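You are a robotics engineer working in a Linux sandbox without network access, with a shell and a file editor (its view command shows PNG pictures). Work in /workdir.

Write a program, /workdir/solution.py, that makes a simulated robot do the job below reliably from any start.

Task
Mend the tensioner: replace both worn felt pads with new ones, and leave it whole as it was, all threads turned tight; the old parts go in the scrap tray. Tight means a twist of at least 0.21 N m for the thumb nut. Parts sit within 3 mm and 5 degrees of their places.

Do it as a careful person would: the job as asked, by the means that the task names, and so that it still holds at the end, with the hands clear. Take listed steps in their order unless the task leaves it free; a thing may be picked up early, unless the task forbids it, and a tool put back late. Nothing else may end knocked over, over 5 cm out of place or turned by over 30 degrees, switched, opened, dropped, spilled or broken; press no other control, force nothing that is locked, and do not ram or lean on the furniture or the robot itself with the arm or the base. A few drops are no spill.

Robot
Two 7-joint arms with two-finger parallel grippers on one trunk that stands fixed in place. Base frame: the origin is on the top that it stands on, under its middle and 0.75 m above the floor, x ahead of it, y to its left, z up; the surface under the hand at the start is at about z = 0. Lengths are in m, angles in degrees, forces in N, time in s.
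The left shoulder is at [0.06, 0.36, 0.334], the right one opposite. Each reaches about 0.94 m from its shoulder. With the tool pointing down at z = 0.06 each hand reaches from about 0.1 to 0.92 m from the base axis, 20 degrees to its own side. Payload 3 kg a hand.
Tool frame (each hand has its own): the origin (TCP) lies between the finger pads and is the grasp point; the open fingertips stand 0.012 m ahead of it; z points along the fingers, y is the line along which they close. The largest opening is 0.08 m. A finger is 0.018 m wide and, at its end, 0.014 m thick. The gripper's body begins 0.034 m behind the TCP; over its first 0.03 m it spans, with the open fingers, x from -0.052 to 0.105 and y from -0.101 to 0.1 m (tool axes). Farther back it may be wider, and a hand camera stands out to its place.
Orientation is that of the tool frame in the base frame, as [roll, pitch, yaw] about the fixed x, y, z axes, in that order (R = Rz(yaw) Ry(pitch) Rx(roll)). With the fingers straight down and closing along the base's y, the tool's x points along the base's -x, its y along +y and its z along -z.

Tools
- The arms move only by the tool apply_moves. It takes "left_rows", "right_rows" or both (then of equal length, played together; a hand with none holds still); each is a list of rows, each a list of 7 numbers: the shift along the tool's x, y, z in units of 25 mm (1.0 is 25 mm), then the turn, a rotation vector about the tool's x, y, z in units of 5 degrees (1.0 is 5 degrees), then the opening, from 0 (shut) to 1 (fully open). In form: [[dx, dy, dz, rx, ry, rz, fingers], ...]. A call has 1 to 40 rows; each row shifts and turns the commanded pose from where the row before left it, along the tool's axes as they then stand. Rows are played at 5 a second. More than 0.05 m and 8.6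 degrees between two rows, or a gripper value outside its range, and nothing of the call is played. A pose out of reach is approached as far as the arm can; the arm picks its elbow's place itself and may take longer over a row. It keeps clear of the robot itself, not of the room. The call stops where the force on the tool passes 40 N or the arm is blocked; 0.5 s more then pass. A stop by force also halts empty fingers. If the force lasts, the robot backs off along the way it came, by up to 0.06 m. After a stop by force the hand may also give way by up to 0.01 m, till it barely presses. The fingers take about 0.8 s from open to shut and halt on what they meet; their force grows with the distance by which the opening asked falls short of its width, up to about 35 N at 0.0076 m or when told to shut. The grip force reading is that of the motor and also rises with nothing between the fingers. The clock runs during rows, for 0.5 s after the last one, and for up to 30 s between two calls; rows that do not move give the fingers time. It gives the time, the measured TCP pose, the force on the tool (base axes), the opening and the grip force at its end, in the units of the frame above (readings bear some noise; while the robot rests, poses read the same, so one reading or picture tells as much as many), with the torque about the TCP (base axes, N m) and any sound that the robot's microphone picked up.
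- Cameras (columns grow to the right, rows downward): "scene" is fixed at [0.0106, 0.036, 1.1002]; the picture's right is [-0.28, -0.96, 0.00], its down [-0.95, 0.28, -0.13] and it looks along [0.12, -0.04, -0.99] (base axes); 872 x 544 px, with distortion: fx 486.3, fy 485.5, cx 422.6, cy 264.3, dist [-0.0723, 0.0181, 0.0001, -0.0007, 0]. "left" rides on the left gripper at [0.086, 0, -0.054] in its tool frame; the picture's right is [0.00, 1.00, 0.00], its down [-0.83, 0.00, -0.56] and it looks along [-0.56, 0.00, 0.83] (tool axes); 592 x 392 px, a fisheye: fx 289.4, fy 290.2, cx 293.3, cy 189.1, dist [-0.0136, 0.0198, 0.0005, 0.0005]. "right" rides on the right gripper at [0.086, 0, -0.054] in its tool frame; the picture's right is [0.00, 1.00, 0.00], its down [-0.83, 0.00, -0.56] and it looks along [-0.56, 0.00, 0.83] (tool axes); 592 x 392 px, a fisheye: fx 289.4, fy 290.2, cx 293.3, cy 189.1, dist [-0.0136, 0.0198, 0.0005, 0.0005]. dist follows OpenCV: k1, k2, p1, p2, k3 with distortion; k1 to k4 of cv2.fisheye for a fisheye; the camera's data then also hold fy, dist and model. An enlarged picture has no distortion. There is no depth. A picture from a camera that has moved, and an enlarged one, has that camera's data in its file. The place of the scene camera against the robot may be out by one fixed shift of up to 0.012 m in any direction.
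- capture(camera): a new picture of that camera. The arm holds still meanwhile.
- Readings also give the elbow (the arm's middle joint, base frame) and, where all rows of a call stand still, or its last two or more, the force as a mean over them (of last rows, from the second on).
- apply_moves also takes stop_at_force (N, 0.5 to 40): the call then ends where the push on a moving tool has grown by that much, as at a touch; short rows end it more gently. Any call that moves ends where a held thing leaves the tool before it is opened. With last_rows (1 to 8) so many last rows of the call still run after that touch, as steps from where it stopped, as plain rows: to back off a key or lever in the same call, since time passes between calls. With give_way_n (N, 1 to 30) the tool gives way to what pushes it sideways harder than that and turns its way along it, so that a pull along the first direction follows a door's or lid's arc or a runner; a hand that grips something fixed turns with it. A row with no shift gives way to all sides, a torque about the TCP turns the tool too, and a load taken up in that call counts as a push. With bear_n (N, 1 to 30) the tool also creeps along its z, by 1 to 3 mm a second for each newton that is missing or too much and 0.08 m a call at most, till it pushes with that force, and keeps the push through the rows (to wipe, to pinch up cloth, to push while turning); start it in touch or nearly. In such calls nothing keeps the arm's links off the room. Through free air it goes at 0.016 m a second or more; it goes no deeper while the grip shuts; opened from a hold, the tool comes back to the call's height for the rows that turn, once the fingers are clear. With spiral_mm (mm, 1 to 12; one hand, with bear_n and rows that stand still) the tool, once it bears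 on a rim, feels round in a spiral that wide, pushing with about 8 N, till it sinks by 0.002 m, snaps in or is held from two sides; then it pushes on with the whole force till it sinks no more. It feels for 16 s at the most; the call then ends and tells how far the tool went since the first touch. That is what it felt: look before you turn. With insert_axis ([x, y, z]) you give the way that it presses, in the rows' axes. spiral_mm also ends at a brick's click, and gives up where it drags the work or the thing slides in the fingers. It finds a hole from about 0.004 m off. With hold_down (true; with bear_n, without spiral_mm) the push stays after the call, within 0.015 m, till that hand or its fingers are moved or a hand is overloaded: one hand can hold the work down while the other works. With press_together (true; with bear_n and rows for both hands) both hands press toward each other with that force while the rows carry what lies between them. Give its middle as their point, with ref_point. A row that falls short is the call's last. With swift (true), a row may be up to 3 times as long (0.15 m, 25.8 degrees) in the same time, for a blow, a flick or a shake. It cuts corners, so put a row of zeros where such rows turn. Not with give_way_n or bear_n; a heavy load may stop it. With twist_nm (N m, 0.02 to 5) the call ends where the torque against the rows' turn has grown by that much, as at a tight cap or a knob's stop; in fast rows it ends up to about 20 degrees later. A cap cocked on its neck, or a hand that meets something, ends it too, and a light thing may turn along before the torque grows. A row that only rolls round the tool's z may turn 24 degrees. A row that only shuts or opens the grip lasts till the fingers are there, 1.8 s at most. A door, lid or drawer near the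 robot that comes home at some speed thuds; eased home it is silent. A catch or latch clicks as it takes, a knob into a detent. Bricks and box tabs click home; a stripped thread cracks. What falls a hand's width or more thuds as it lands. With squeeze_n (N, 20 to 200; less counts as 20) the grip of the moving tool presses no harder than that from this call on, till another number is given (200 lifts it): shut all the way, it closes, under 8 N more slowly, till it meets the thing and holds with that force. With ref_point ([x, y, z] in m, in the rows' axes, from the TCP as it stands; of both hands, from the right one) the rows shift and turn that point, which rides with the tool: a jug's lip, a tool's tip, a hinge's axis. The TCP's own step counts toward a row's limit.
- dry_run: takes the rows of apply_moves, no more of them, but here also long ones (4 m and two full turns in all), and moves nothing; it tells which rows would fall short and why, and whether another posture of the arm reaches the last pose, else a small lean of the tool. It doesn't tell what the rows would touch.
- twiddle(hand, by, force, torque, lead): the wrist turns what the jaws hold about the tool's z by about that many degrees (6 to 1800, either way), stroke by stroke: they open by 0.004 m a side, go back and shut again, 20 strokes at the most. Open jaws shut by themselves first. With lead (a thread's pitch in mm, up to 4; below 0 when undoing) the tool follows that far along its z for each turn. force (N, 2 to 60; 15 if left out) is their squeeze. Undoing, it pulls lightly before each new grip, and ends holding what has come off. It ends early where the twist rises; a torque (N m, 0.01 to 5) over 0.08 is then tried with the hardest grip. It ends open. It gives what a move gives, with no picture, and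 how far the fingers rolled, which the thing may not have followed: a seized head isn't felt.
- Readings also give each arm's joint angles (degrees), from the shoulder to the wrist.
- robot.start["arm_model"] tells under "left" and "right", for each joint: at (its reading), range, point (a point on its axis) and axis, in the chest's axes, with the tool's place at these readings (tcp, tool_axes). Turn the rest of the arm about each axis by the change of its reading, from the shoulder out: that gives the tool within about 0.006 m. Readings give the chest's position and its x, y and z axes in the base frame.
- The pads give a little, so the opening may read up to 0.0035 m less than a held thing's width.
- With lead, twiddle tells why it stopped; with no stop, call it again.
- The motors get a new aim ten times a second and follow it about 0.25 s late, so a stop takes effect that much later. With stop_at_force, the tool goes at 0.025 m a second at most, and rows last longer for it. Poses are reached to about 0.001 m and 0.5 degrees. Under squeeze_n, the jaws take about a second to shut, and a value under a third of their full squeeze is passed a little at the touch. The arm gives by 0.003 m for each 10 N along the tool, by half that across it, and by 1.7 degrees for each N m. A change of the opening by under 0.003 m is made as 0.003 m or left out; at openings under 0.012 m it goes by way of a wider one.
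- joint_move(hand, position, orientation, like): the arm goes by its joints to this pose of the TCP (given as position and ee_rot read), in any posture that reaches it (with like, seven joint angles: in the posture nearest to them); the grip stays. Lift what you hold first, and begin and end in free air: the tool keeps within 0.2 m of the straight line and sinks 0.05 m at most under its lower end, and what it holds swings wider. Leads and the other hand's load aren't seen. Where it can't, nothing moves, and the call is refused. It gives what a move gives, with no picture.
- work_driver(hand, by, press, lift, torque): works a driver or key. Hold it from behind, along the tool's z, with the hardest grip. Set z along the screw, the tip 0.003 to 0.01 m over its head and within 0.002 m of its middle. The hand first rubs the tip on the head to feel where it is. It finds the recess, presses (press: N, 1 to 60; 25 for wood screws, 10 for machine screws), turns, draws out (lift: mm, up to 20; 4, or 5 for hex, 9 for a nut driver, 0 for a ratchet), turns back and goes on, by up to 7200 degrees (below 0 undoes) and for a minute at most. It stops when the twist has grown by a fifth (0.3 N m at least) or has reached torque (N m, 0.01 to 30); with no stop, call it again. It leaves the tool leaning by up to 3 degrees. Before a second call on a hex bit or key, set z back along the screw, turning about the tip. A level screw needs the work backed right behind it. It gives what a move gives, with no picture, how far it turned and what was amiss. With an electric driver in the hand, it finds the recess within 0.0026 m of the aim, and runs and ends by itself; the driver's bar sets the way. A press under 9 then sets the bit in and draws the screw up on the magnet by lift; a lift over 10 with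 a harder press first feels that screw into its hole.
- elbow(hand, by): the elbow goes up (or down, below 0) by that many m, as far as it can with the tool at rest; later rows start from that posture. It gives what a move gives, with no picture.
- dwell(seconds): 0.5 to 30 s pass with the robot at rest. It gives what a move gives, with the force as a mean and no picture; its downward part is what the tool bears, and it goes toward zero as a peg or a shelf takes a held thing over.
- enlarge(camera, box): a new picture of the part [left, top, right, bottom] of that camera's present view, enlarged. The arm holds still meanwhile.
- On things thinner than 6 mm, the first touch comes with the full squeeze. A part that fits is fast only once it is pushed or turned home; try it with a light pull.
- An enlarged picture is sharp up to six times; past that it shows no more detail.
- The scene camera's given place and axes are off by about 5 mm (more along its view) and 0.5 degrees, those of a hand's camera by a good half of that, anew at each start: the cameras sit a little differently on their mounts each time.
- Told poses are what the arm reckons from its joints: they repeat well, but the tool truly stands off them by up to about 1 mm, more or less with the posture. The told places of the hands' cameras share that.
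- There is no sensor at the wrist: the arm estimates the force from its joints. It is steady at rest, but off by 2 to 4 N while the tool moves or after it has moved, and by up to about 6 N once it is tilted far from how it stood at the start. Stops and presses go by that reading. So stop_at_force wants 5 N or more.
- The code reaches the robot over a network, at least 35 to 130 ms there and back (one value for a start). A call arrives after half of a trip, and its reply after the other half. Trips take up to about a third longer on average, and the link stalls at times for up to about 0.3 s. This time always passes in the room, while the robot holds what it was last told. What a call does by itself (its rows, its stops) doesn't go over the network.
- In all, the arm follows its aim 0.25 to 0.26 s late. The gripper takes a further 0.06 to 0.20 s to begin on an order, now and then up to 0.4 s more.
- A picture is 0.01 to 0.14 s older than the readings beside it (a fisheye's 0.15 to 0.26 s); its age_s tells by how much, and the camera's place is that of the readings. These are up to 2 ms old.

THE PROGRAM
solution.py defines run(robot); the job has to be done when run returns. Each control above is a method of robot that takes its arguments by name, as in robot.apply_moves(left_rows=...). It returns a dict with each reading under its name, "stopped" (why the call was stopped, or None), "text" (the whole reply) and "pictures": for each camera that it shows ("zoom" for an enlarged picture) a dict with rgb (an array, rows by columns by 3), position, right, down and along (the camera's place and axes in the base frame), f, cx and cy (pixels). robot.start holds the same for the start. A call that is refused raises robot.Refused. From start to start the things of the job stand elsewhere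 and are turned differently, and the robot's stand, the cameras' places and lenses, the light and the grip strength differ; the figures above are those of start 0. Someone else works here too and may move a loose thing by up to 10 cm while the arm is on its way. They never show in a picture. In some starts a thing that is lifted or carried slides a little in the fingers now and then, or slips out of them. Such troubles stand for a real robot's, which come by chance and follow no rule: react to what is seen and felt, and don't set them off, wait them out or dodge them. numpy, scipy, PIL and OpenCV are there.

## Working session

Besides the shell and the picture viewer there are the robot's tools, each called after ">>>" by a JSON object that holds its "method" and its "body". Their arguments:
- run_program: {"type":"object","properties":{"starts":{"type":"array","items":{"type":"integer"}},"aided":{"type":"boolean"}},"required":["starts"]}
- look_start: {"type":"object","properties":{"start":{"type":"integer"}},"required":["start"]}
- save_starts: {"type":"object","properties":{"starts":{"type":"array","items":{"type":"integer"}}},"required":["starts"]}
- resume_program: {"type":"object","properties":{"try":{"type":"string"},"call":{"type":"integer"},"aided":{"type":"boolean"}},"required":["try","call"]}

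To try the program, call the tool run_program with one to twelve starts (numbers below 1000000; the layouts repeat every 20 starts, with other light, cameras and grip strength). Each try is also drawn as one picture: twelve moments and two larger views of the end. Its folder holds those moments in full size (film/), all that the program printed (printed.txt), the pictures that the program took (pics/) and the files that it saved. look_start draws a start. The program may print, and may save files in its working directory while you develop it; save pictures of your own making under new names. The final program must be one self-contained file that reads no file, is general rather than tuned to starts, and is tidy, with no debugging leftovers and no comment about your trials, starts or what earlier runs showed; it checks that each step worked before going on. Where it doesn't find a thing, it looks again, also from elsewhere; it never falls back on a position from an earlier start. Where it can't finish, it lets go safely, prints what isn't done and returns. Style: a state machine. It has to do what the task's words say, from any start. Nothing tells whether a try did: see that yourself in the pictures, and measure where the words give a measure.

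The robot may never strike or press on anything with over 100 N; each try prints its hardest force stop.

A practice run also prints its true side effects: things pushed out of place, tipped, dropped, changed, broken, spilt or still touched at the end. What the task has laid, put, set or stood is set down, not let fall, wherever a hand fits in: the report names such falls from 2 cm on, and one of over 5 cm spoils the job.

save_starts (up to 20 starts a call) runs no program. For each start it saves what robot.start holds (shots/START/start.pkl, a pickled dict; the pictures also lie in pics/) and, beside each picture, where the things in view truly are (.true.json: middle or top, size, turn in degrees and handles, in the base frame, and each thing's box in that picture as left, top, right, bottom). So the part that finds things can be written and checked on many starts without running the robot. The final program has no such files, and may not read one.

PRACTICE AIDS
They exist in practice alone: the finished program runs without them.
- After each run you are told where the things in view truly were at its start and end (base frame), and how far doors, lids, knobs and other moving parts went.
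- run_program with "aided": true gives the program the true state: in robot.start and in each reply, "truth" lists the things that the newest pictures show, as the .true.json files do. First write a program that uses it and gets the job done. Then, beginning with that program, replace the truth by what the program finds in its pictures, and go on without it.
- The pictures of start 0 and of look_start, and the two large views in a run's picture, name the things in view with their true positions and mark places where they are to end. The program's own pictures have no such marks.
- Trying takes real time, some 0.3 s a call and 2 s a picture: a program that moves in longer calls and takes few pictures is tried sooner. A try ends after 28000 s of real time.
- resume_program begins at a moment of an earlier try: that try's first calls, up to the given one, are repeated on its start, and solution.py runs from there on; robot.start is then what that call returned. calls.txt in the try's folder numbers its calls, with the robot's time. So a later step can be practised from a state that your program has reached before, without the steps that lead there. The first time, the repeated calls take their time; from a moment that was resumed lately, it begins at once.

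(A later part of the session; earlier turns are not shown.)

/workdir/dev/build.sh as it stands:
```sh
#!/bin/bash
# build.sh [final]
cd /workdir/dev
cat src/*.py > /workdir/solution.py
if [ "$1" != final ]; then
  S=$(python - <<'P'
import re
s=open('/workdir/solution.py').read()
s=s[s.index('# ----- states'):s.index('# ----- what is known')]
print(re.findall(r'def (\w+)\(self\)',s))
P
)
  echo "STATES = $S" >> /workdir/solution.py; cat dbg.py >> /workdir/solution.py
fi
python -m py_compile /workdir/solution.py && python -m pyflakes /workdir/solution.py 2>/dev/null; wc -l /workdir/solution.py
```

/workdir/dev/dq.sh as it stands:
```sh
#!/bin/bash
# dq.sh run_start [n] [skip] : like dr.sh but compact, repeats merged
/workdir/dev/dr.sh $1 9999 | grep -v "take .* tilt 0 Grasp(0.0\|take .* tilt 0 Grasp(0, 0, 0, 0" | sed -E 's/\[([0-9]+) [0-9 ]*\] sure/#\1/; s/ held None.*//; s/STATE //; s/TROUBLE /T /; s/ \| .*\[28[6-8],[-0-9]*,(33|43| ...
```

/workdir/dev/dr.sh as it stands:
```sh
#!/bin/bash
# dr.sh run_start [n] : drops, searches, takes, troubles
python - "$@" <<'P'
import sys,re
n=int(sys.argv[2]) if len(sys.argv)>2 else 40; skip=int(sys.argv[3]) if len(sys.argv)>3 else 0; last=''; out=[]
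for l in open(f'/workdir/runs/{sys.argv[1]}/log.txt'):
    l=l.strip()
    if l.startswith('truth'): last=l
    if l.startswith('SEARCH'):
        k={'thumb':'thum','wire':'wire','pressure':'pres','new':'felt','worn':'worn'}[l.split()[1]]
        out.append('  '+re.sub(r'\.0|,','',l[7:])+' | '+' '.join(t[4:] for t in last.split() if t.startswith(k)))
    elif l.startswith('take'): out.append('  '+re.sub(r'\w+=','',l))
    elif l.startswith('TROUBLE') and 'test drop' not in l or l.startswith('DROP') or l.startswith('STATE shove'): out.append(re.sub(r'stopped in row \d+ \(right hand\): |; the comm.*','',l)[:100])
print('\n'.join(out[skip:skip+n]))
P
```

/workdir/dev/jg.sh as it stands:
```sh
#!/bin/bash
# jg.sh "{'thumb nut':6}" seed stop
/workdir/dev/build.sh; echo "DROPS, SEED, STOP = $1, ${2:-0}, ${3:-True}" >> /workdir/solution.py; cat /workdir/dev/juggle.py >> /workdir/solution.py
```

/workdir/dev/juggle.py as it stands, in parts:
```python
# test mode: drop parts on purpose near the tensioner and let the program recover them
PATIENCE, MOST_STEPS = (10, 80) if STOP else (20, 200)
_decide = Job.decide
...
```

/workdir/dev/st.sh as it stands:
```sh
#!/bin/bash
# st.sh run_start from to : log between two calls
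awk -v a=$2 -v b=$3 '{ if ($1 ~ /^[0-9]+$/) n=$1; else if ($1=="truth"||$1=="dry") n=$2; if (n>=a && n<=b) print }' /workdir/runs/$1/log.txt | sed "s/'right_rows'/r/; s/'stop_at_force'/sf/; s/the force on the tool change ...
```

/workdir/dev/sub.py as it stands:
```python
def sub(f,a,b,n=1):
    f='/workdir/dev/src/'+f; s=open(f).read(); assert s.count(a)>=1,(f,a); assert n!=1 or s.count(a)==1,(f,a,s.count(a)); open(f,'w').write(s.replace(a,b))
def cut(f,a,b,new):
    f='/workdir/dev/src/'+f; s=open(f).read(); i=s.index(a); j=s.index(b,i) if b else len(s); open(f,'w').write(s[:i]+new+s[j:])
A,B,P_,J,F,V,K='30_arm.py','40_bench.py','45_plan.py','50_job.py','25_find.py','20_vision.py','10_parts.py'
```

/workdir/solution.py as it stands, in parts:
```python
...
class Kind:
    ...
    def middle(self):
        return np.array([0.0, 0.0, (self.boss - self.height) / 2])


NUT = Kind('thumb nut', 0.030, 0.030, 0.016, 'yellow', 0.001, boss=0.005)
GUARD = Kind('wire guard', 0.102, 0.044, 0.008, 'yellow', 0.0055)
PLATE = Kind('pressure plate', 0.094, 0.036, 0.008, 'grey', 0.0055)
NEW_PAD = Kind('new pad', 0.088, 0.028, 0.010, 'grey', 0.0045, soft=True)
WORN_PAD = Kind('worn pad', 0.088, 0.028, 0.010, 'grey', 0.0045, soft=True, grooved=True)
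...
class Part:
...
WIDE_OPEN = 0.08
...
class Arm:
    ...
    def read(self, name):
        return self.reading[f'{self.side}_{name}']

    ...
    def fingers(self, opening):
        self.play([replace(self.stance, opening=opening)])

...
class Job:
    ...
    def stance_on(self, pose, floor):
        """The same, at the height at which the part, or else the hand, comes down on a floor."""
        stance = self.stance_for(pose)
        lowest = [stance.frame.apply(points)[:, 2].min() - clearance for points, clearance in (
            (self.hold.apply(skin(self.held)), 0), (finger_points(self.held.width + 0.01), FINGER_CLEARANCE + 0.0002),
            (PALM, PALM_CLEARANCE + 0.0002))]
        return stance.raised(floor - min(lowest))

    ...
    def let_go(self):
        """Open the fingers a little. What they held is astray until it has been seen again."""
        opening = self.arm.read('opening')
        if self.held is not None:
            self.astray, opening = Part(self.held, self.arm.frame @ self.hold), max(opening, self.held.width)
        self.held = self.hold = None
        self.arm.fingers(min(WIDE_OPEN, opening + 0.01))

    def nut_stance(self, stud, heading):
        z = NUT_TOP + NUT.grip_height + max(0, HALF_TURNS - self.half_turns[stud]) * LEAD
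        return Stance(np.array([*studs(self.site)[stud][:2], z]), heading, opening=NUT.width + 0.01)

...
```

```bash
cd /workdir/dev/src; grep -n "width + 0.01\b" *.py | cut -c1-160; python - <<'E'
exec(open('../sub.py').read())
sub(K,"""        return np.array([0.0, 0.0, (self.boss - self.height) / 2])
""","""        return np.array([0.0, 0.0, (self.boss - self.height) / 2])

    @property
    def release(self):
        \"\"\"An opening of the fingers that lets go of it.\"\"\"
        return (self.flat or self).width + 0.01
""")
s=open(J).read()
s=s.replace("self.held.width + 0.01)","self.held.release)").replace("NUT.width + 0.01)","NUT.release)")
open(J,'w').write(s)
sub(J,"""        opening = self.arm.read('opening')
        if self.held is not None:
            self.astray, opening = Part(self.held, self.arm.frame @ self.hold), max(opening, self.held.width)
        self.held = self.hold = None
        self.arm.fingers(min(WIDE_OPEN, opening + 0.01))
""","""        opening = self.arm.read('opening') + 0.01
        if self.held is not None:
            self.astray, opening = Part(self.held, self.arm.frame @ self.hold), max(opening, self.held.release)
        self.held = self.hold = None
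        self.arm.fingers(min(WIDE_OPEN, opening))
""")
E
grep -n "release" *.py | cut -c1-160; cd ..;  ./jg.sh "{'thumb nut':2,'wire guard':2,'pressure plate':2,'worn pad':1,'new pad':1}" 11 False; sed -i 's/^PATIENCE, MOST_STEPS = (10, 80) if STOP else (20, 200)/PATIENCE, MOST_STEPS = 28, 260/' ../solution.py
```

```text
50_job.py:482:            (self.hold.apply(skin(self.held)), 0), (finger_points(self.held.width + 0.01), FINGER_CLEARANCE + 0.0002),
50_job.py:583:        load = (self.hold.apply(skin(self.held)), self.held.width + 0.01) if self.held else ()
50_job.py:694:        return Stance(np.array([*studs(self.site)[stud][:2], z]), heading, opening=NUT.width + 0.01)
50_job.py:731:                self.arm.fingers(NUT.width + 0.01)
10_parts.py:28:    def release(self):
50_job.py:482:            (self.hold.apply(skin(self.held)), 0), (finger_points(self.held.release), FINGER_CLEARANCE + 0.0002),
50_job.py:583:        load = (self.hold.apply(skin(self.held)), self.held.release) if self.held else ()
50_job.py:688:            self.astray, opening = Part(self.held, self.arm.frame @ self.hold), max(opening, self.held.release)
50_job.py:694:        return Stance(np.array([*studs(self.site)[stud][:2], z]), heading, opening=NUT.release)
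50_job.py:731:                self.arm.fingers(NUT.release)
2133 /workdir/solution.py
```

>>> {"method": "run_program", "body": {"starts": [720,722,726,728,732,735,737,739], "aided": true}}

```text
start 720: the program ran to its end; ended at 1050 s after 755 calls; force stops 1, the hardest at 40 N; side effects: wt worn1 was dropped, not set down; picture: runs/049_start720/film.png
truly, at the start (base frame, m): felt pad middle [0.059, 0.227, 0.005], turned -160.0 degrees; felt pad middle [0.285, 0.264, 0.005], turned -146.0 degrees; pressure plate middle [0.287, 0.08, 0.052], turned -90.0 degrees; wire guard middle [0.287, 0.08, 0.06], turned -90.0 degrees; thumb nut middle [0.287, 0.112, 0.072], turned -90.0 degrees; thumb nut middle [0.287, 0.048, 0.072], turned -90.0 degrees; worn felt pad middle [0.287, 0.08, 0.033], turned -90.0 degrees; worn felt pad middle [0.287, 0.08, 0.043], turned -90.0 degrees; scrap tray top [0.307, -0.21, 0.004], turned -90.0 degrees; leaflet middle [0.542, 0.116, 0.133], turned -90.0 degrees; scrap tray middle [0.307, -0.21, 0.014], turned -90.0 degrees; stock carton middle [0.647, -0.44, 0.05], turned -87.0 degrees
truly, at the end (base frame, m): 
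Not finished. On the studs: worn pad; thumb nuts: off and off; worn pads in the tray: 0 of 2.

start 722: the program ran to its end; ended at 1313 s after 927 calls; force stops 1, the hardest at 40 N; side effects: none; picture: runs/049_start722/film.png
truly, at the start (base frame, m): felt pad middle [0.188, 0.248, 0.005], turned -31.0 degrees; felt pad middle [0.382, 0.24, 0.005], turned 130.0 degrees; pressure plate middle [0.287, 0.08, 0.052], turned -90.0 degrees; wire guard middle [0.287, 0.08, 0.06], turned -90.0 degrees; thumb nut middle [0.287, 0.112, 0.072], turned -90.0 degrees; thumb nut middle [0.287, 0.048, 0.072], turned -90.0 degrees; worn felt pad middle [0.287, 0.08, 0.033], turned -90.0 degrees; worn felt pad middle [0.287, 0.08, 0.043], turned -90.0 degrees; scrap tray top [0.307, -0.21, 0.004], turned -90.0 degrees; leaflet middle [0.54, 0.002, 0.133], turned -88.0 degrees; stock carton middle [0.647, -0.44, 0.05], turned -87.0 degrees
truly, at the end (base frame, m): felt pad middle [0.287, 0.08, 0.033], turned -90.0 degrees; felt pad middle [0.287, 0.08, 0.043], turned 90.0 degrees; pressure plate middle [0.287, 0.08, 0.052], turned 90.0 degrees; wire guard middle [0.288, 0.08, 0.06], turned -90.0 degrees; thumb nut middle [0.287, 0.048, 0.072], turned -107.0 degrees; thumb nut middle [0.287, 0.112, 0.072], turned -115.0 degrees; worn felt pad middle [0.305, -0.237, 0.009], turned -180.0 degrees; worn felt pad middle [0.319, -0.186, 0.009], turned 0.0 degrees; scrap tray top [0.307, -0.21, 0.004], turned -90.0 degrees; scrap tray middle [0.307, -0.21, 0.014], turned -90.0 degrees; leaflet middle [0.54, 0.002, 0.133], turned -88.0 degrees
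A thumb nut is tight, at 0.44 N m.
A thumb nut is tight, at 0.49 N m.
The tensioner is mended.

start 726: the program ran to its end; ended at 1594 s after 1077 calls; force stops 0; side effects: none; picture: runs/049_start726/film.png
truly, at the start (base frame, m): felt pad middle [0.383, 0.369, 0.005], turned -66.0 degrees; felt pad middle [0.163, 0.22, 0.005], turned 10.0 degrees; pressure plate middle [0.287, 0.18, 0.052], turned -90.0 degrees; wire guard middle [0.287, 0.18, 0.06], turned -90.0 degrees; thumb nut middle [0.287, 0.212, 0.072], turned -90.0 degrees; thumb nut middle [0.287, 0.148, 0.072], turned -90.0 degrees; worn felt pad middle [0.287, 0.18, 0.033], turned -90.0 degrees; worn felt pad middle [0.287, 0.18, 0.043], turned -90.0 degrees; scrap tray top [0.307, -0.11, 0.004], turned -90.0 degrees; leaflet middle [0.56, 0.287, 0.133], turned -91.0 degrees; scrap tray middle [0.307, -0.11, 0.014], turned -90.0 degrees
truly, at the end (base frame, m): felt pad middle [0.287, 0.179, 0.043], turned 90.0 degrees; felt pad middle [0.287, 0.179, 0.033], turned 90.0 degrees; pressure plate middle [0.286, 0.181, 0.052], turned -90.0 degrees; wire guard middle [0.287, 0.18, 0.06], turned -90.0 degrees; thumb nut middle [0.287, 0.148, 0.072], turned -111.0 degrees; thumb nut middle [0.287, 0.212, 0.072], turned -107.0 degrees; worn felt pad middle [0.305, -0.136, 0.009], turned 180.0 degrees; worn felt pad middle [0.307, -0.084, 0.009], turned 0.0 degrees; scrap tray top [0.307, -0.11, 0.004], turned -90.0 degrees; scrap tray middle [0.307, -0.11, 0.014], turned -90.0 degrees; stock carton middle [0.647, -0.34, 0.05], turned -87.0 degrees
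A thumb nut is tight, at 0.39 N m.
A thumb nut is tight, at 0.42 N m.
The tensioner is mended.

start 728: the program ran to its end; ended at 2334 s after 1703 calls; force stops 6, the hardest at 40 N; side effects: none; picture: runs/049_start728/film.png
truly, at the start (base frame, m): felt pad middle [0.361, 0.269, 0.005], turned 63.0 degrees; felt pad middle [0.152, 0.062, 0.005], turned -168.0 degrees; pressure plate middle [0.287, 0.08, 0.052], turned -90.0 degrees; wire guard middle [0.287, 0.08, 0.06], turned -90.0 degrees; thumb nut middle [0.287, 0.112, 0.072], turned -90.0 degrees; thumb nut middle [0.287, 0.048, 0.072], turned -90.0 degrees; worn felt pad middle [0.287, 0.08, 0.033], turned -90.0 degrees; worn felt pad middle [0.287, 0.08, 0.043], turned -90.0 degrees; scrap tray top [0.307, -0.21, 0.004], turned -90.0 degrees; leaflet middle [0.612, 0.174, 0.133], turned -85.0 degrees; scrap tray middle [0.307, -0.21, 0.014], turned -90.0 degrees
truly, at the end (base frame, m): felt pad middle [0.287, 0.08, 0.043], turned 90.0 degrees; felt pad middle [0.287, 0.081, 0.033], turned -90.0 degrees; pressure plate middle [0.287, 0.081, 0.052], turned -90.0 degrees; wire guard middle [0.287, 0.08, 0.06], turned -90.0 degrees; thumb nut middle [0.192, 0.12, 0.008], turned 74.0 degrees; thumb nut middle [0.363, -0.065, 0.008], turned -56.0 degrees; worn felt pad middle [0.305, -0.236, 0.009], turned -180.0 degrees; worn felt pad middle [0.301, -0.185, 0.009], turned 0.0 degrees; scrap tray top [0.307, -0.21, 0.004], turned -90.0 degrees
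Not finished. On the studs: new pad, new pad, pressure plate, wire guard; thumb nuts: off and off; worn pads in the tray: 2 of 2.

start 732: the program ran to its end; ended at 1125 s after 844 calls; force stops 0; side effects: none; picture: runs/049_start732/film.png
truly, at the start (base frame, m): felt pad middle [0.22, 0.254, 0.005], turned -135.0 degrees; felt pad middle [0.134, 0.112, 0.005], turned 145.0 degrees; pressure plate middle [0.287, 0.08, 0.052], turned -90.0 degrees; wire guard middle [0.287, 0.08, 0.06], turned -90.0 degrees; thumb nut middle [0.287, 0.112, 0.072], turned -90.0 degrees; thumb nut middle [0.287, 0.048, 0.072], turned -90.0 degrees; worn felt pad middle [0.287, 0.08, 0.033], turned -90.0 degrees; worn felt pad middle [0.287, 0.08, 0.043], turned -90.0 degrees; scrap tray top [0.307, -0.21, 0.004], turned -90.0 degrees; leaflet middle [0.579, 0.1, 0.133], turned -87.0 degrees; scrap tray middle [0.307, -0.21, 0.014], turned -90.0 degrees; stock carton middle [0.647, -0.44, 0.05], turned -87.0 degrees
truly, at the end (base frame, m): felt pad middle [0.22, 0.254, 0.005], turned -135.0 degrees; felt pad middle [0.132, 0.111, 0.005], turned 145.0 degrees; pressure plate middle [0.287, 0.08, 0.061], turned -90.0 degrees; wire guard middle [0.49, -0.451, 0.004], turned 180.0 degrees; thumb nut middle [0.315, -0.077, 0.008], turned 165.0 degrees; thumb nut middle [0.237, -0.054, 0.008], turned 14.0 degrees; worn felt pad middle [0.287, 0.081, 0.033], turned -91.0 degrees; worn felt pad middle [0.287, 0.081, 0.043], turned -91.0 degrees; scrap tray top [0.307, -0.21, 0.004], turned -90.0 degrees; stock carton middle [0.647, -0.44, 0.05], turned -87.0 degrees; stock carton middle [0.647, -0.73, 0.05], turned -93.0 degrees; scrap tray middle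 [0.307, -0.21, 0.014], turned -90.0 degrees
Not finished. On the studs: worn pad, worn pad, pressure plate; thumb nuts: off and off; worn pads in the tray: 0 of 2.

start 735: the program ran to its end; ended at 1610 s after 1166 calls; force stops 0; side effects: none; picture: runs/049_start735/film.png
truly, at the start (base frame, m): felt pad middle [0.262, 0.26, 0.005], turned 122.0 degrees; felt pad middle [0.18, 0.035, 0.005], turned -72.0 degrees; pressure plate middle [0.287, 0.08, 0.052], turned -90.0 degrees; wire guard middle [0.287, 0.08, 0.06], turned -90.0 degrees; thumb nut middle [0.287, 0.112, 0.072], turned -90.0 degrees; thumb nut middle [0.287, 0.048, 0.072], turned -90.0 degrees; worn felt pad middle [0.287, 0.08, 0.033], turned -90.0 degrees; worn felt pad middle [0.287, 0.08, 0.043], turned -90.0 degrees; scrap tray top [0.307, -0.21, 0.004], turned -90.0 degrees; leaflet middle [0.541, 0.138, 0.133], turned -85.0 degrees; stock carton middle [0.647, -0.44, 0.05], turned -87.0 degrees; scrap tray middle [0.307, -0.21, 0.014], turned -90.0 degrees
truly, at the end (base frame, m): felt pad middle [0.287, 0.081, 0.033], turned 90.0 degrees; pressure plate middle [0.287, 0.081, 0.052], turned 90.0 degrees; wire guard middle [0.287, 0.08, 0.06], turned 90.0 degrees; thumb nut middle [0.287, 0.048, 0.072], turned 45.0 degrees; thumb nut middle [0.287, 0.112, 0.072], turned -53.0 degrees; worn felt pad middle [0.304, -0.233, 0.009], turned 0.0 degrees; worn felt pad middle [0.319, -0.189, 0.009], turned 0.0 degrees; scrap tray top [0.307, -0.21, 0.004], turned -90.0 degrees; scrap tray middle [0.307, -0.21, 0.014], turned -90.0 degrees
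A thumb nut is tight, at 0.43 N m.
A thumb nut is tight, at 0.47 N m.
The tensioner is mended.

start 737: the program ran to its end; ended at 1830 s after 1312 calls; force stops 0; side effects: none; picture: runs/049_start737/film.png
truly, at the start (base frame, m): felt pad middle [0.17, 0.25, 0.005], turned 20.0 degrees; felt pad middle [0.3, 0.326, 0.005], turned -28.0 degrees; pressure plate middle [0.287, 0.08, 0.052], turned -90.0 degrees; wire guard middle [0.287, 0.08, 0.06], turned -90.0 degrees; thumb nut middle [0.287, 0.112, 0.072], turned -90.0 degrees; thumb nut middle [0.287, 0.048, 0.072], turned -90.0 degrees; worn felt pad middle [0.287, 0.08, 0.033], turned -90.0 degrees; worn felt pad middle [0.287, 0.08, 0.043], turned -90.0 degrees; scrap tray top [0.307, -0.21, 0.004], turned -90.0 degrees; leaflet middle [0.556, 0.031, 0.133], turned -81.0 degrees; scrap tray middle [0.307, -0.21, 0.014], turned -90.0 degrees; stock carton middle [0.647, -0.44, 0.05], turned -87.0 degrees
truly, at the end (base frame, m): felt pad middle [0.287, 0.08, 0.033], turned -90.0 degrees; felt pad middle [0.287, 0.08, 0.043], turned -90.0 degrees; pressure plate middle [0.288, 0.081, 0.052], turned -90.0 degrees; wire guard middle [0.287, 0.079, 0.06], turned -90.0 degrees; thumb nut middle [0.287, 0.048, 0.072], turned -42.0 degrees; thumb nut middle [0.287, 0.112, 0.072], turned -21.0 degrees; worn felt pad middle [0.306, -0.236, 0.009], turned 180.0 degrees; worn felt pad middle [0.319, -0.185, 0.009], turned -1.0 degrees; scrap tray top [0.307, -0.21, 0.004], turned -90.0 degrees; scrap tray middle [0.307, -0.21, 0.014], turned -90.0 degrees; leaflet middle [0.556, 0.031, 0.133], turned -81.0 degrees
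A thumb nut is tight, at 0.31 N m.
A thumb nut is tight, at 0.52 N m.
The tensioner is mended.

start 739: the program ran to its end; ended at 1785 s after 1510 calls; force stops 0; side effects: none; picture: runs/049_start739/film.png
truly, at the start (base frame, m): felt pad middle [0.19, 0.19, 0.005], turned 98.0 degrees; felt pad middle [0.157, -0.024, 0.005], turned 141.0 degrees; pressure plate middle [0.287, -0.02, 0.052], turned -90.0 degrees; wire guard middle [0.287, -0.02, 0.06], turned -90.0 degrees; thumb nut middle [0.287, 0.012, 0.072], turned -90.0 degrees; thumb nut middle [0.287, -0.052, 0.072], turned -90.0 degrees; worn felt pad middle [0.287, -0.02, 0.033], turned -90.0 degrees; worn felt pad middle [0.287, -0.02, 0.043], turned -90.0 degrees; scrap tray top [0.307, -0.31, 0.004], turned -90.0 degrees; leaflet middle [0.561, 0.059, 0.133], turned -81.0 degrees; scrap tray middle [0.307, -0.31, 0.014], turned -90.0 degrees; stock carton middle [0.647, -0.54, 0.05], turned -87.0 degrees
truly, at the end (base frame, m): felt pad middle [0.287, -0.02, 0.033], turned -90.0 degrees; pressure plate middle [0.286, -0.02, 0.052], turned 90.0 degrees; wire guard middle [0.286, -0.02, 0.06], turned 90.0 degrees; thumb nut middle [0.287, -0.052, 0.072], turned -105.0 degrees; thumb nut middle [0.287, 0.012, 0.072], turned 32.0 degrees; worn felt pad middle [0.317, -0.332, 0.009], turned 0.0 degrees; worn felt pad middle [0.318, -0.288, 0.009], turned 0.0 degrees; scrap tray top [0.307, -0.31, 0.004], turned -90.0 degrees; scrap tray middle [0.307, -0.31, 0.014], turned -90.0 degrees; leaflet middle [0.561, 0.059, 0.133], turned -81.0 degrees
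A thumb nut is tight, at 0.50 N m.
A thumb nut is tight, at 0.46 N m.
The tensioner is mended.
```

```bash
cd /workdir/dev; for s in 720 732; do echo == $s; ./dq.sh 049_start$s 200 | tail -16 | cut -c1-130; done; echo == 728;  ./dq.sh 049_start728 200 | grep -v "^DROP\|take" | cut -c1-120 | head -50
```

```text
== 720
  take pressure plate tilt 28 Grasp(-0.024, -15, 19, 0, -0.002, 0.016)
T fetch 403 the fingers did not shut on the pressure plate
  pressure plate #412 0.72 [212 94 4] tilt 2 bearing 70 | [208,98,12]/-113.0/153
  take pressure plate tilt 0 Grasp(-0.035, 0, 30, 0, 0, 0.016)
DROP worn pad 497 far 61 side 3
  worn pad #508 0.74 [225 82 5] tilt 2 bearing -98
DROP new pad 545 far 16 side 12
  new pad #556 0.71 [244 101 17] tilt 173 bearing 92 | [59,227,5]/-160.0/0 [285,264,5]/-146.0/0
  take new pad tilt 7 Grasp(-0.024, 30, 10, 180, -0.004, 0.016)
T fetch 578 the fingers did not shut on the new pad
  new pad #587 0.73 [233 94 16] tilt 176 bearing 104 | [59,227,5]/-160.0/0 [285,264,5]/-146.0/0
  take new pad tilt 4 Grasp(0, 45, 19, 180, 0, 0.016)
T set_aside 621 something lies where the new pad was to go
   x6
T set_aside 682 there is no room to put the new pad down
   x13
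== 732
  take thumb nut tilt 180 Grasp(0, 0, -25, 300, 0, 0.016)
  thumb nut #423 0.48 [405 -365 15] tilt 89 bearing 92 | [287,112,72]/-90.0/0 [404,-364,15]/180.0/90
  take thumb nut tilt 89 Grasp(0, 0, 0, 0, 0.005, 0.016)
  thumb nut #458 0.54 [238 -54 9] tilt 7 bearing -120 | [287,112,72]/-90.0/0 [237,-54,8]/14.0/0
DROP wire guard 534 far 48 side -4
  wire guard #545 0.60 [186 66 12] tilt 171 bearing 109 | [185,67,11]/-71.0/173
  take wire guard tilt 9 Grasp(-0.012, 15, 19, 180, 0.005, 0.016)
DROP wire guard 596 far 47 side -14
  wire guard #607 0.46 [251 90 17] tilt 179 bearing -92 | [252,90,16]/-92.0/180
shove call 623 t864
  wire guard #633 0.54 [253 161 15] tilt 170 bearing 88 | [253,161,14]/-92.0/169
  take wire guard tilt 10 Grasp(0, 0, 10, 180, 0.002, 0.016)
T set_aside 663 something lies where the wire guard was to go
   x7
T set_aside 735 there is no room to put the wire guard down
   x19
== 728
  thumb nut #95 0.62 [203 113 8] tilt 178 bearing 59 | [287,112,72]/-90.0/0 [204,112,8]/20.0/180
  thumb nut #131 0.60 [414 -115 16] tilt 92 bearing -58 | [287,112,72]/-90.0/0 [414,-116,15]/-149.0/90
  thumb nut #165 0.70 [360 -53 8] tilt 6 bearing -139 | [287,112,72]/-90.0/0 [361,-54,8]/-100.0/0
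  thumb nut #210 0.59 [325 166 15] tilt 89 bearing 90 | [287,112,72]/-90.0/0 [326,165,15]/-1.0/90
  thumb nut #244 0.69 [362 -64 8] tilt 5 bearing -129 | [287,112,72]/-90.0/0 [363,-65,8]/-56.0/0
  wire guard #330 0.57 [323 109 19] tilt 6 bearing 97 | [324,108,18]/-83.0/175
T fetch 354 the held thing left the tool
  wire guard #363 0.56 [333 107 19] tilt 4 bearing -99 | [334,106,18]/-99.0/174
  wire guard #424 0.72 [211 77 10] tilt 164 bearing 91 | [212,76,10]/-89.0/16
shove call 440 t654
  wire guard #450 0.69 [223 6 4] tilt 1 bearing -84 | [224,5,4]/-83.0/0
  pressure plate #491 0.75 [323 130 18] tilt 5 bearing -71 | [324,130,18]/-71.0/4
T set_aside 521 something lies where the pressure plate was to go
  pressure plate #563 0.72 [209 98 11] tilt 173 bearing -51 | [209,97,10]/-51.0/8
  worn pad #623 0.73 [215 80 10] tilt 174 bearing -94 | [287,80,33]/-90.0/0 [216,79,10]/-94.0/7
  new pad #692 0.75 [230 90 10] tilt 174 bearing -88 | [361,269,5]/63.0/0 [230,89,10]/93.0/6
shove call 708 t992
  new pad #718 0.76 [229 104 4] tilt 179 bearing 92 | [361,269,5]/63.0/0 [230,103,5]/93.0/0
shove call 756 t1070
  new pad #766 0.75 [227 102 5] tilt 1 bearing -87 | [361,269,5]/63.0/0 [228,102,5]/93.0/0
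shove call 782 t1106
  new pad #792 0.75 [223 101 5] tilt 180 bearing -87 | [361,269,5]/63.0/0 [224,100,5]/93.0/0
shove call 808 t1147
  new pad #818 0.76 [220 101 5] tilt 1 bearing 94 | [361,269,5]/63.0/0 [221,100,5]/94.0/0
shove call 834 t1182
  new pad #844 0.75 [215 98 5] tilt 1 bearing 91 | [361,269,5]/63.0/0 [216,97,5]/91.0/0
shove call 860 t1225
  new pad #870 0.77 [213 99 5] tilt 179 bearing -89 | [361,269,5]/63.0/0 [213,99,5]/91.0/0
shove call 886 t1268
  new pad #896 0.74 [208 101 5] tilt 180 bearing 89 | [361,269,5]/63.0/0 [209,100,5]/89.0/0
shove call 912 t1308
  new pad #922 0.75 [208 101 5] tilt 177 bearing -92 | [361,269,5]/63.0/0 [209,100,5]/88.0/0
shove call 938 t1344
  new pad #948 0.77 [207 93 9] tilt 16 bearing -92 | [361,269,5]/63.0/0 [208,92,9]/88.0/17
T fetch 971 the fingers met something over the new pad
  new pad #980 0.75 [207 93 9] tilt 16 bearing -92 | [361,269,5]/63.0/0 [208,92,9]/88.0/17
T fetch 999 the force on the tool passed its limit at 40 N (the readings are from after the st
  new pad #1008 0.75 [207 93 9] tilt 16 bearing 88 | [361,269,5]/63.0/0 [208,92,9]/88.0/17
T fetch 1035 the fingers did not shut on the new pad
  new pad #1044 0.73 [207 92 5] tilt 179 bearing -94 | [361,269,5]/63.0/0 [208,92,5]/86.0/0
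shove call 1060 t1499
  new pad #1070 0.74 [207 92 5] tilt 178 bearing 86 | [361,269,5]/63.0/0 [208,91,5]/86.0/0
shove call 1086 t1534
  new pad #1096 0.72 [206 93 6] tilt 3 bearing 86 | [361,269,5]/63.0/0 [206,93,5]/86.0/0
  new pad #1143 0.77 [554 -195 5] tilt 180 bearing -180 | [361,269,5]/63.0/0 [555,-196,5]/180.0/0
```

```bash
cd /workdir/dev; ./st.sh 049_start720 604 628 "dry\|see" 175 | sed 's/ J \[.*\]//' | cut -c1-175; echo; ./st.sh 049_start732 650 668 "dry\|see" 175 | sed 's/ J \[.*\]//'
```

```text
   605 t869.5 {r: 22} [216.6,103.7,120.6] [-179.9,-19.1,-30.4] F [-2.7,4.3,0.0] Mz 0.09 op 0.0741 0.0  
  take new pad tilt 4 Grasp(along=0,skew=45,pitch=19,flip=180,depth=0,play=0.016)
   606 t870.5 {r: 2} [234.0,92.5,63.4] [180.0,-19.2,-30.5] F [-1.6,0.2,1.2] Mz 0.29 op 0.0741 0.1  
   607 t871.3 {r: 1} [233.1,93.8,64.0] [180.0,-19.1,-30.5] F [-1.3,0.9,0.3] Mz 0.15 op 0.0741 0.1  
   608 t872.1 {r: 1} [233.4,93.7,62.6] [180.0,-19.1,-30.5] F [-0.4,0.3,-0.1] Mz 0.26 op 0.0741 0.1  
   609 t875.0 {r: 12,sf: 8} [233.3,93.3,27.5] [180.0,-19.1,-30.5] F [-1.3,0.9,-1.2] Mz 0.13 op 0.0741 0.0  
   610 t876.4 {r: 1} [227.2,93.2,27.6] [179.8,-19.1,-30.6] F [-5.7,1.0,-1.7] Mz -0.07 op 0.0209 39.9  the force on the tool passed its limit at 40
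   611 t877.1 {r: 1} [227.2,93.3,27.5] [179.8,-19.0,-30.6] F [-5.9,1.2,-2.1] Mz -0.08 op 0.0209 40.0  
   612 t880.8 {r: 20,sf: 15} [227.6,92.0,77.0] [179.3,-17.8,-30.8] F [-3.6,-0.2,-10.1] Mz -0.1 op 0.0209 40.1 : TOUCH
   613 t883.0 {r: 8,sf: 15} [228.2,93.7,106.6] [-180.0,-18.8,-30.6] F [-2.6,-0.5,-1.1] Mz -0.02 op 0.0209 40.2  
   614 t884.0 {r: 2} [216.8,103.9,118.7] [179.9,-18.9,-30.5] F [-3.5,-0.1,-1.1] Mz 0.04 op 0.0209 40.2  
   615 t884.8 {r: 1} [217.1,103.7,118.6] [179.9,-18.8,-30.6] F [-3.5,-0.1,-1.1] Mz 0.04 op 0.0209 39.5  
  hold False new pad (-2.3 0.0 -1.9|0.0 18.0 0.0)
   618 t889.8 {r: 19} [308.3,254.9,118.6] [179.6,-18.1,-179.6] F [-1.4,0.9,-2.3] Mz -0.11 op 0.0209 40.0  
   619 t891.9 {r: 4} [284.8,255.1,50.5] [179.8,-18.2,-179.6] F [-1.2,-1.0,-2.5] Mz -0.02 op 0.0209 39.8  
   620 t893.6 {r: 12,sf: 6.0} [284.6,255.7,39.5] [179.7,-18.2,-179.6] F [-1.2,3.0,-0.9] Mz -0.02 op 0.0209 39.8  TOUCH
   621 t894.7 {r: 8,sf: 6.0} [284.7,255.8,39.4] [179.8,-18.2,-179.6] F [-2.2,2.4,-2.0] Mz -0.01 op 0.0209 40.7  TOUCH
TROUBLE set_aside 621 something lies where the new pad was to go
   622 t895.4 {r: 1} [284.7,255.8,39.4] [179.8,-18.3,-179.6] F [-2.3,2.3,-2.1] Mz -0.01 op 0.0209 40.4  
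   624 t897.9 {r: 5,sf: 15} [285.3,255.1,64.2] [179.8,-18.2,-179.6] F [-3.0,2.8,-1.1] Mz -0.12 op 0.0209 40.2  
   625 t899.2 {r: 4} [285.6,254.8,120.1] [179.8,-18.2,-179.6] F [-0.9,2.1,-2.1] Mz 0.0 op 0.0209 40.1  
   626 t900.0 {r: 1} [285.7,255.0,119.9] [179.8,-18.2,-179.6] F [-0.9,2.1,-1.9] Mz -0.01 op 0.0209 40.3  
  hold False new pad (-2.3 0.0 -1.9|0.0 18.0 0.0)

   651 t916.4 {r: 14} [253.2,172.0,120.3] [-179.7,-10.1,-92.0] F [-1.9,-1.6,1.5] Mz 0.06 op 0.0597 0.1  
  take wire guard tilt 10 Grasp(along=0,skew=0,pitch=10,flip=180,depth=0.002,play=0.016)
   652 t917.3 {r: 2} [252.3,161.6,57.9] [-179.7,-10.1,-92.2] F [-1.1,-0.4,2.5] Mz 0.07 op 0.0597 0.0  
   653 t920.3 {r: 12,sf: 8} [253.0,160.7,23.2] [-179.7,-10.1,-92.2] F [-1.4,-0.3,0.9] Mz 0.06 op 0.0597 0.0  
   654 t921.9 {r: 1} [253.0,160.7,23.2] [-179.7,-10.1,-92.2] F [-1.3,-0.2,1.0] Mz 0.06 op 0.0429 44.0  
   655 t923.5 {r: 5,sf: 15} [253.0,161.5,42.8] [-179.7,-10.1,-92.2] F [-1.4,-1.1,0.3] Mz 0.07 op 0.0429 43.7  
   656 t925.0 {r: 4} [253.2,171.2,119.9] [-180.0,-10.0,-92.3] F [-1.0,-0.6,0.9] Mz -0.09 op 0.0432 44.0  
   657 t925.8 {r: 1} [253.1,171.3,119.7] [-180.0,-9.9,-92.3] F [-0.9,-0.6,1.3] Mz -0.1 op 0.0432 44.2  
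   truth 658 felt[220,254,5]/-135.0/0 felt[132,111,5]/145.0/0 pres[287,80,61]/-90.0/14 wire[253,173,109]/-92.0/147 thum[315,-77,8]/165.0/0 thum[237,-54,8]/14.0/0 worn[287,81,3
  hold False wire guard (-1.6 0.0 0.8|0.0 -0.2 -0.0)
   660 t929.5 {r: 13} [358.5,240.0,120.0] [-179.9,0.3,-179.9] F [-1.5,0.4,1.0] Mz 0.07 op 0.0432 44.0  
   661 t930.9 {r: 4} [358.3,239.7,48.4] [-179.9,0.3,-179.8] F [-0.9,-2.5,2.1] Mz 0.23 op 0.0432 44.0  
   662 t932.0 {r: 13,sf: 6.0} [358.5,239.9,47.0] [-179.9,0.3,-179.8] F [-0.2,-0.1,1.1] Mz 0.11 op 0.0432 44.3  TOUCH
   663 t933.3 {r: 13,sf: 6.0} [358.7,239.9,45.7] [-179.7,0.0,-179.8] F [-0.3,0.1,0.6] Mz 0.07 op 0.0432 44.0  TOUCH
TROUBLE set_aside 663 something lies where the wire guard was to go
   664 t934.0 {r: 1} [358.8,240.0,45.9] [-179.7,0.0,-179.7] F [-0.4,0.1,0.6] Mz 0.08 op 0.0432 44.1  
   666 t935.6 {r: 5,sf: 15} [358.7,239.4,70.8] [-179.7,0.0,-179.7] F [-1.4,-0.7,-0.8] Mz -0.01 op 0.0432 43.9  
   667 t937.0 {r: 4} [358.5,239.4,120.1] [-179.6,0.0,-179.7] F [-0.8,-0.3,-0.1] Mz -0.02 op 0.0432 43.7  
   668 t937.8 {r: 1} [358.5,239.7,120.1] [-179.7,0.0,-179.7] F [-0.8,-0.1,-0.1] Mz -0.01 op 0.0432 43.6  
```

```bash
cd /workdir/dev; ./st.sh 049_start728 734 812 "dry\|see\|truth\|{r: 1}\|{r: 8}" 175 | sed 's/ J \[.*\]//' | cut -c1-135 | grep -v "SEARCH" | head -40; ./dq.sh 049_start728 200 | grep -v "^DROP\|take" | cut -c1-120 | tail -n +51
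```

```text
   736 t1044.9 {r: 16} [286.0,80.4,120.0] [179.9,-0.2,-90.4] F [-0.3,-2.2,0.2] Mz -0.07 op 0.0437 0.2  
  take worn pad tilt 0 Grasp(along=0.0,skew=0.0,pitch=0.0,flip=0.0,depth=0.0,play=0.016)
   739 t1046.7 {r: 2} [286.5,81.2,77.3] [-180.0,-0.2,-90.5] F [-0.4,-1.9,0.4] Mz -0.01 op 0.0437 0.0  
   740 t1049.7 {r: 12,sf: 8} [285.9,80.3,42.7] [-180.0,-0.2,-90.5] F [-0.1,-2.3,0.8] Mz 0.08 op 0.0437 0.1  
   745 t1056.6 {r: 16,sf: 15} [286.3,80.8,106.9] [-180.0,-0.2,-90.0] F [-0.6,-3.9,-1.3] Mz -0.06 op 0.0265 2.6  
   748 t1061.2 {r: 14} [305.1,-216.5,120.3] [-166.3,0.0,179.8] F [-0.8,-3.1,-0.9] Mz 0.01 op 0.0265 2.8  
   751 t1063.7 {r: 4} [304.6,-230.9,60.1] [-166.1,0.0,180.0] F [-0.6,-1.8,-0.2] Mz 0.07 op 0.0265 3.0  
   752 t1066.7 {r: 12,sf: 6.0} [305.6,-231.7,24.7] [-166.1,0.0,180.0] F [-0.6,-2.9,1.8] Mz -0.01 op 0.0265 2.6  
   754 t1069.4 {r: 6} [304.6,-216.4,120.3] [-166.1,0.0,-179.9] F [-0.5,-4.7,-0.7] Mz -0.03 op 0.0385 0.1  
   758 t1078.7 {r: 26} [229.7,104.0,59.5] [-179.9,0.1,-5.1] F [1.1,-3.5,-0.9] Mz 0.08 op 0.0 25.9  
   759 t1082.2 {r: 15,sf: 6.0} [229.9,104.1,21.8] [-179.9,0.1,-5.2] F [-0.1,-3.5,2.4] Mz 0.03 op 0.0 27.0 : TOUCH
   760 t1086.3 {r: 18,sf: 20} [167.1,71.2,20.6] [-179.8,0.0,-5.2] F [0.1,-2.0,0.9] Mz -0.02 op 0.0 26.3  
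   761 t1087.9 {r: 5,sf: 15} [167.2,70.6,44.9] [-179.8,0.1,-5.2] F [0.0,-3.2,-1.0] Mz 0.03 op 0.0 26.2  
   762 t1089.6 {r: 6} [167.0,71.1,120.0] [-179.8,0.1,-5.2] F [-0.7,-1.6,-0.9] Mz 0.06 op 0.0 26.4  
   768 t1095.5 {r: 10} [259.3,101.2,151.2] [-179.7,0.1,-4.9] F [0.7,-2.1,-0.1] Mz -0.08 op 0.0801 0.1  
   776 t1102.0 {r: 10} [211.7,79.1,151.1] [-179.8,0.2,-125.1] F [-0.6,-1.8,0.7] Mz 0.0 op 0.0801 0.1  
   784 t1122.3 {r: 27} [227.1,101.9,59.6] [179.9,-0.1,10.2] F [-0.3,-3.4,1.3] Mz 0.01 op 0.0 27.4  
   785 t1126.1 {r: 15,sf: 6.0} [227.3,102.2,21.7] [179.9,-0.1,10.1] F [0.0,-3.7,3.1] Mz 0.05 op 0.0 28.2 : TOUCH
   786 t1128.4 {r: 18,sf: 20} [208.7,91.1,24.5] [-179.9,0.0,9.8] F [2.5,-3.0,2.0] Mz -0.04 op 0.0 27.7  TOUCH
   787 t1130.0 {r: 5,sf: 15} [208.8,91.3,49.9] [-179.8,-0.1,9.8] F [0.4,-2.9,0.5] Mz -0.11 op 0.0 27.6  
   788 t1131.5 {r: 5} [208.5,90.7,119.3] [-179.8,-0.1,9.8] F [-0.5,-2.4,-1.8] Mz -0.15 op 0.0 28.4  
   790 t1133.3 {r: 6} [244.0,126.5,149.9] [180.0,-0.1,55.2] F [0.7,-1.8,0.0] Mz -0.04 op 0.0796 0.1  
   794 t1136.8 {r: 10} [257.2,99.4,150.3] [-179.8,0.1,-4.8] F [0.2,-2.3,0.9] Mz 0.02 op 0.0796 0.0  
   802 t1143.3 {r: 10} [210.1,77.5,150.1] [-179.9,0.0,-124.8] F [-0.6,-2.6,-0.1] Mz -0.08 op 0.0796 0.0  
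   810 t1156.8 {r: 3} [223.4,100.7,59.1] [-179.8,0.2,175.4] F [-0.7,-3.6,-0.9] Mz 0.01 op 0.0 25.8  
   811 t1160.3 {r: 15,sf: 6.0} [223.4,101.0,21.8] [-179.9,0.2,175.5] F [1.5,-4.5,1.1] Mz -0.07 op 0.0 26.2 : TOUCH
   812 t1164.4 {r: 18,sf: 20} [161.2,67.8,20.0] [-179.9,0.3,175.5] F [1.0,-2.1,-0.6] Mz -0.07 op 0.0 26.2  
```

```bash
cd /workdir/dev; for r in $(ls -d ../runs/04[3-6]_start6[02]0 ../runs/03*_start4[046]0 2>/dev/null); do b=$(basename $r); echo == $b; ./dq.sh $b 200 | grep -A1 "^shove" | cut -c1-110 | head -8; done;  ./dq.sh 049_start728 200 | tail -22 | cut -c1-120
```

```text
== 033_start440
== 033_start460
== 034_start440
shove call 93 t104
  new pad #97 0.70 [60 227 5] tilt 3 bearing 20 | [59,227,5]/-160.0/0 [164,120,5]/-180.0/0
--
shove call 162 t167
  new pad #166 0.67 [93 248 6] tilt 178 bearing 26 | [92,249,5]/-153.0/0 [164,120,5]/-180.0/0
--
shove call 213 t234
  new pad #217 0.71 [103 252 6] tilt 178 bearing -155 | [103,253,5]/-154.0/0 [164,120,5]/-180.0/0
== 034_start460
shove call 46 t57
  new pad #55 0.78 [59 227 5] tilt 2 bearing -160 | [59,227,5]/-160.0/0 [165,120,5]/-180.0/0
--
shove call 128 t121
  new pad #132 0.73 [93 249 5] tilt 4 bearing -152 | [93,249,5]/-152.0/0 [165,120,5]/-180.0/0
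--
shove call 179 t189
  new pad #188 0.75 [110 257 5] tilt 176 bearing 28 | [110,256,5]/-152.0/0 [165,120,5]/-180.0/0
== 035_start440
== 036_start440
shove call 51 t60
  new pad #55 0.69 [60 225 7] tilt 2 bearing 19 | [59,227,5]/-160.0/0 [285,256,5]/-180.0/0
--
shove call 136 t129
  new pad #145 0.70 [60 225 7] tilt 1 bearing -161 | [60,226,5]/-160.0/0 [285,256,5]/-180.0/0
== 036_start460
shove call 46 t58
  new pad #55 0.76 [59 227 5] tilt 179 bearing -160 | [59,227,5]/-160.0/0 [164,120,5]/-180.0/0
--
shove call 146 t125
  new pad #155 0.77 [62 226 6] tilt 178 bearing 20 | [62,226,5]/-160.0/0 [164,120,5]/-180.0/0
--
shove call 252 t191
  new pad #261 0.76 [64 224 6] tilt 2 bearing -160 | [64,224,5]/-160.0/0 [164,120,5]/-180.0/0
== 044_start600
shove call 397 t499
  new pad #401 0.73 [59 226 6] tilt 179 bearing -161
--
shove call 488 t569
  new pad #531 0.72 [62 225 6] tilt 3 bearing -161
== 046_start620
shove call 413 t593
  new pad #433 0.74 [60 227 5] tilt 179 bearing -160
--
shove call 648 t680
  new pad #858 0.76 [47 217 5] tilt 3 bearing 17
  new pad #870 0.77 [213 99 5] tilt 179 bearing -89 | [361,269,5]/63.0/0 [213,99,5]/91.0/0
shove call 886 t1268
  new pad #896 0.74 [208 101 5] tilt 180 bearing 89 | [361,269,5]/63.0/0 [209,100,5]/89.0/0
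shove call 912 t1308
  new pad #922 0.75 [208 101 5] tilt 177 bearing -92 | [361,269,5]/63.0/0 [209,100,5]/88.0/0
shove call 938 t1344
  new pad #948 0.77 [207 93 9] tilt 16 bearing -92 | [361,269,5]/63.0/0 [208,92,9]/88.0/17
  take new pad tilt 16 Grasp(0.012, 15, 10, 0, 0.005, 0.008)
T fetch 971 the fingers met something over the new pad
  new pad #980 0.75 [207 93 9] tilt 16 bearing -92 | [361,269,5]/63.0/0 [208,92,9]/88.0/17
  take new pad tilt 16 Grasp(-0.012, -15, 19, 0, 0.005, 0.008)
T fetch 999 the force on the tool passed its limit at 40 N (the readings are from after the st
  new pad #1008 0.75 [207 93 9] tilt 16 bearing 88 | [361,269,5]/63.0/0 [208,92,9]/88.0/17
  take new pad tilt 16 Grasp(0, -45, 19, 0, -0.004, 0.016)
T fetch 1035 the fingers did not shut on the new pad
  new pad #1044 0.73 [207 92 5] tilt 179 bearing -94 | [361,269,5]/63.0/0 [208,92,5]/86.0/0
shove call 1060 t1499
  new pad #1070 0.74 [207 92 5] tilt 178 bearing 86 | [361,269,5]/63.0/0 [208,91,5]/86.0/0
shove call 1086 t1534
  new pad #1096 0.72 [206 93 6] tilt 3 bearing 86 | [361,269,5]/63.0/0 [206,93,5]/86.0/0
  take new pad tilt 0 Grasp(-0.035, 0, 40, 180, 0, 0.016)
  new pad #1143 0.77 [554 -195 5] tilt 180 bearing -180 | [361,269,5]/63.0/0 [555,-196,5]/180.0/0Traceback (most recent call last):
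  File "<stdin>", line 3, in <module>
FileNotFoundError: [Errno 2] No such file or directory: '/workdir/runs/035_start440/log.txt'
```

```bash
cd /workdir/dev; for b in 044_start600 046_start620; do echo == $b; ./dq.sh $b 200 | cut -c1-130; done; grep -n "sf\|stop_at_force': 20" ../runs/046_start620/log.txt | head; ./st.sh 046_start620 413 460 "dry\|see\|truth\|{r: 1}\|{r: 8}" 175 | sed 's/ J \[.*\]//' | cut -c1-135 | tail -22
```

```text
== 044_start600
  new pad #211 0.77 [219 322 5] tilt 178 bearing -156 | [59,227,5]/-160.0/0 [219,323,5]/-155.0/0
   x2
  take new pad tilt 0 Grasp(0, -15, -10, 180, 0, 0.016)
shove call 397 t499
  new pad #401 0.73 [59 226 6] tilt 179 bearing -161
  new pad #461 0.71 [62 226 5] tilt 178 bearing 20
shove call 488 t569
  new pad #531 0.72 [62 225 6] tilt 3 bearing -161
T fetch 589 the fingers did not shut on the new pad
  new pad #598 0.73 [61 227 5] tilt 179 bearing 48
== 046_start620
T lift_off 140 the held thing left the tool
  pressure plate #149 0.68 [287 80 52] tilt 1 bearing -90
T set_aside 265 the held thing left the tool
  new pad #274 0.78 [285 255 6] tilt 178 bearing 56 | [59,227,5]/-160.0/0 [285,254,5]/-124.0/0
shove call 413 t593
  new pad #433 0.74 [60 227 5] tilt 179 bearing -160
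  new pad #601 0.72 [54 218 5] tilt 1 bearing 17
shove call 648 t680
  new pad #858 0.76 [47 217 5] tilt 3 bearing 17
T fit_part 983 the held thing left the tool
  pressure plate #992 0.64 [197 203 4] tilt 178 bearing 34 | [197,203,4]/-146.0/0
  pressure plate #1012 0.75 [197 203 3] tilt 180 bearing -146 | [197,203,4]/-146.0/0
706:   595 t659.6 {'right_rows': 18, 'stop_at_force': 20} [21.7, 203.9, 23.8] [-179.6, 20.0, -117.6] F [-0.1, -0.3, 1.4] Mz -0.05 op 0.0 0.0 J [44, 48, 47, 122, -95, 38, 100]  the force on the tool passed its limit at 40 N (the reading 
959:   848 t724.7 {'right_rows': 20, 'stop_at_force': 20} [145.0, 247.5, 17.3] [180.0, 20.2, -73.3] F [-1.2, -0.8, 0.8] Mz -0.17 op 0.08 0.2 J [17, 74, 61, 113, -95, 39, 24]  
960:   849 t725.9 {'right_rows': 17, 'stop_at_force': 20} [141.2, 244.5, 16.1] [180.0, 20.2, -73.3] F [-0.7, -1.7, 1.4] Mz -0.05 op 0.08 0.1 J [16, 75, 62, 114, -96, 40, 25]  
961:   850 t726.9 {'right_rows': 16, 'stop_at_force': 20} [141.1, 244.5, 16.1] [180.0, 20.2, -73.3] F [-0.7, -1.7, 1.3] Mz -0.04 op 0.08 0.0 J [16, 75, 62, 114, -96, 40, 25]  
962:   851 t727.9 {'right_rows': 16, 'stop_at_force': 20} [141.2, 244.5, 16.1] [180.0, 20.2, -73.3] F [-0.6, -1.7, 1.3] Mz -0.04 op 0.08 0.0 J [16, 75, 62, 114, -96, 40, 25]  
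   431 t602.2 {r: 19} [51.5,117.3,308.9] [-179.8,0.0,-164.8] F [-0.4,-0.8,-1.1] Mz -0.02 op 0.0796 0.1  
   435 t609.1 {r: 23} [49.7,200.0,149.1] [-179.6,-0.3,-104.8] F [1.0,-1.2,-0.6] Mz -0.04 op 0.0796 0.1  
   452 t620.4 {r: 14} [128.3,194.3,310.0] [179.6,-0.1,75.2] F [0.1,-0.7,-0.5] Mz 0.03 op 0.0796 0.1  
  SEARCH new pad [433,437,441,445,454] sure 0.74 [60.0,227.0,5.0] tilt 179 bearing -160
```

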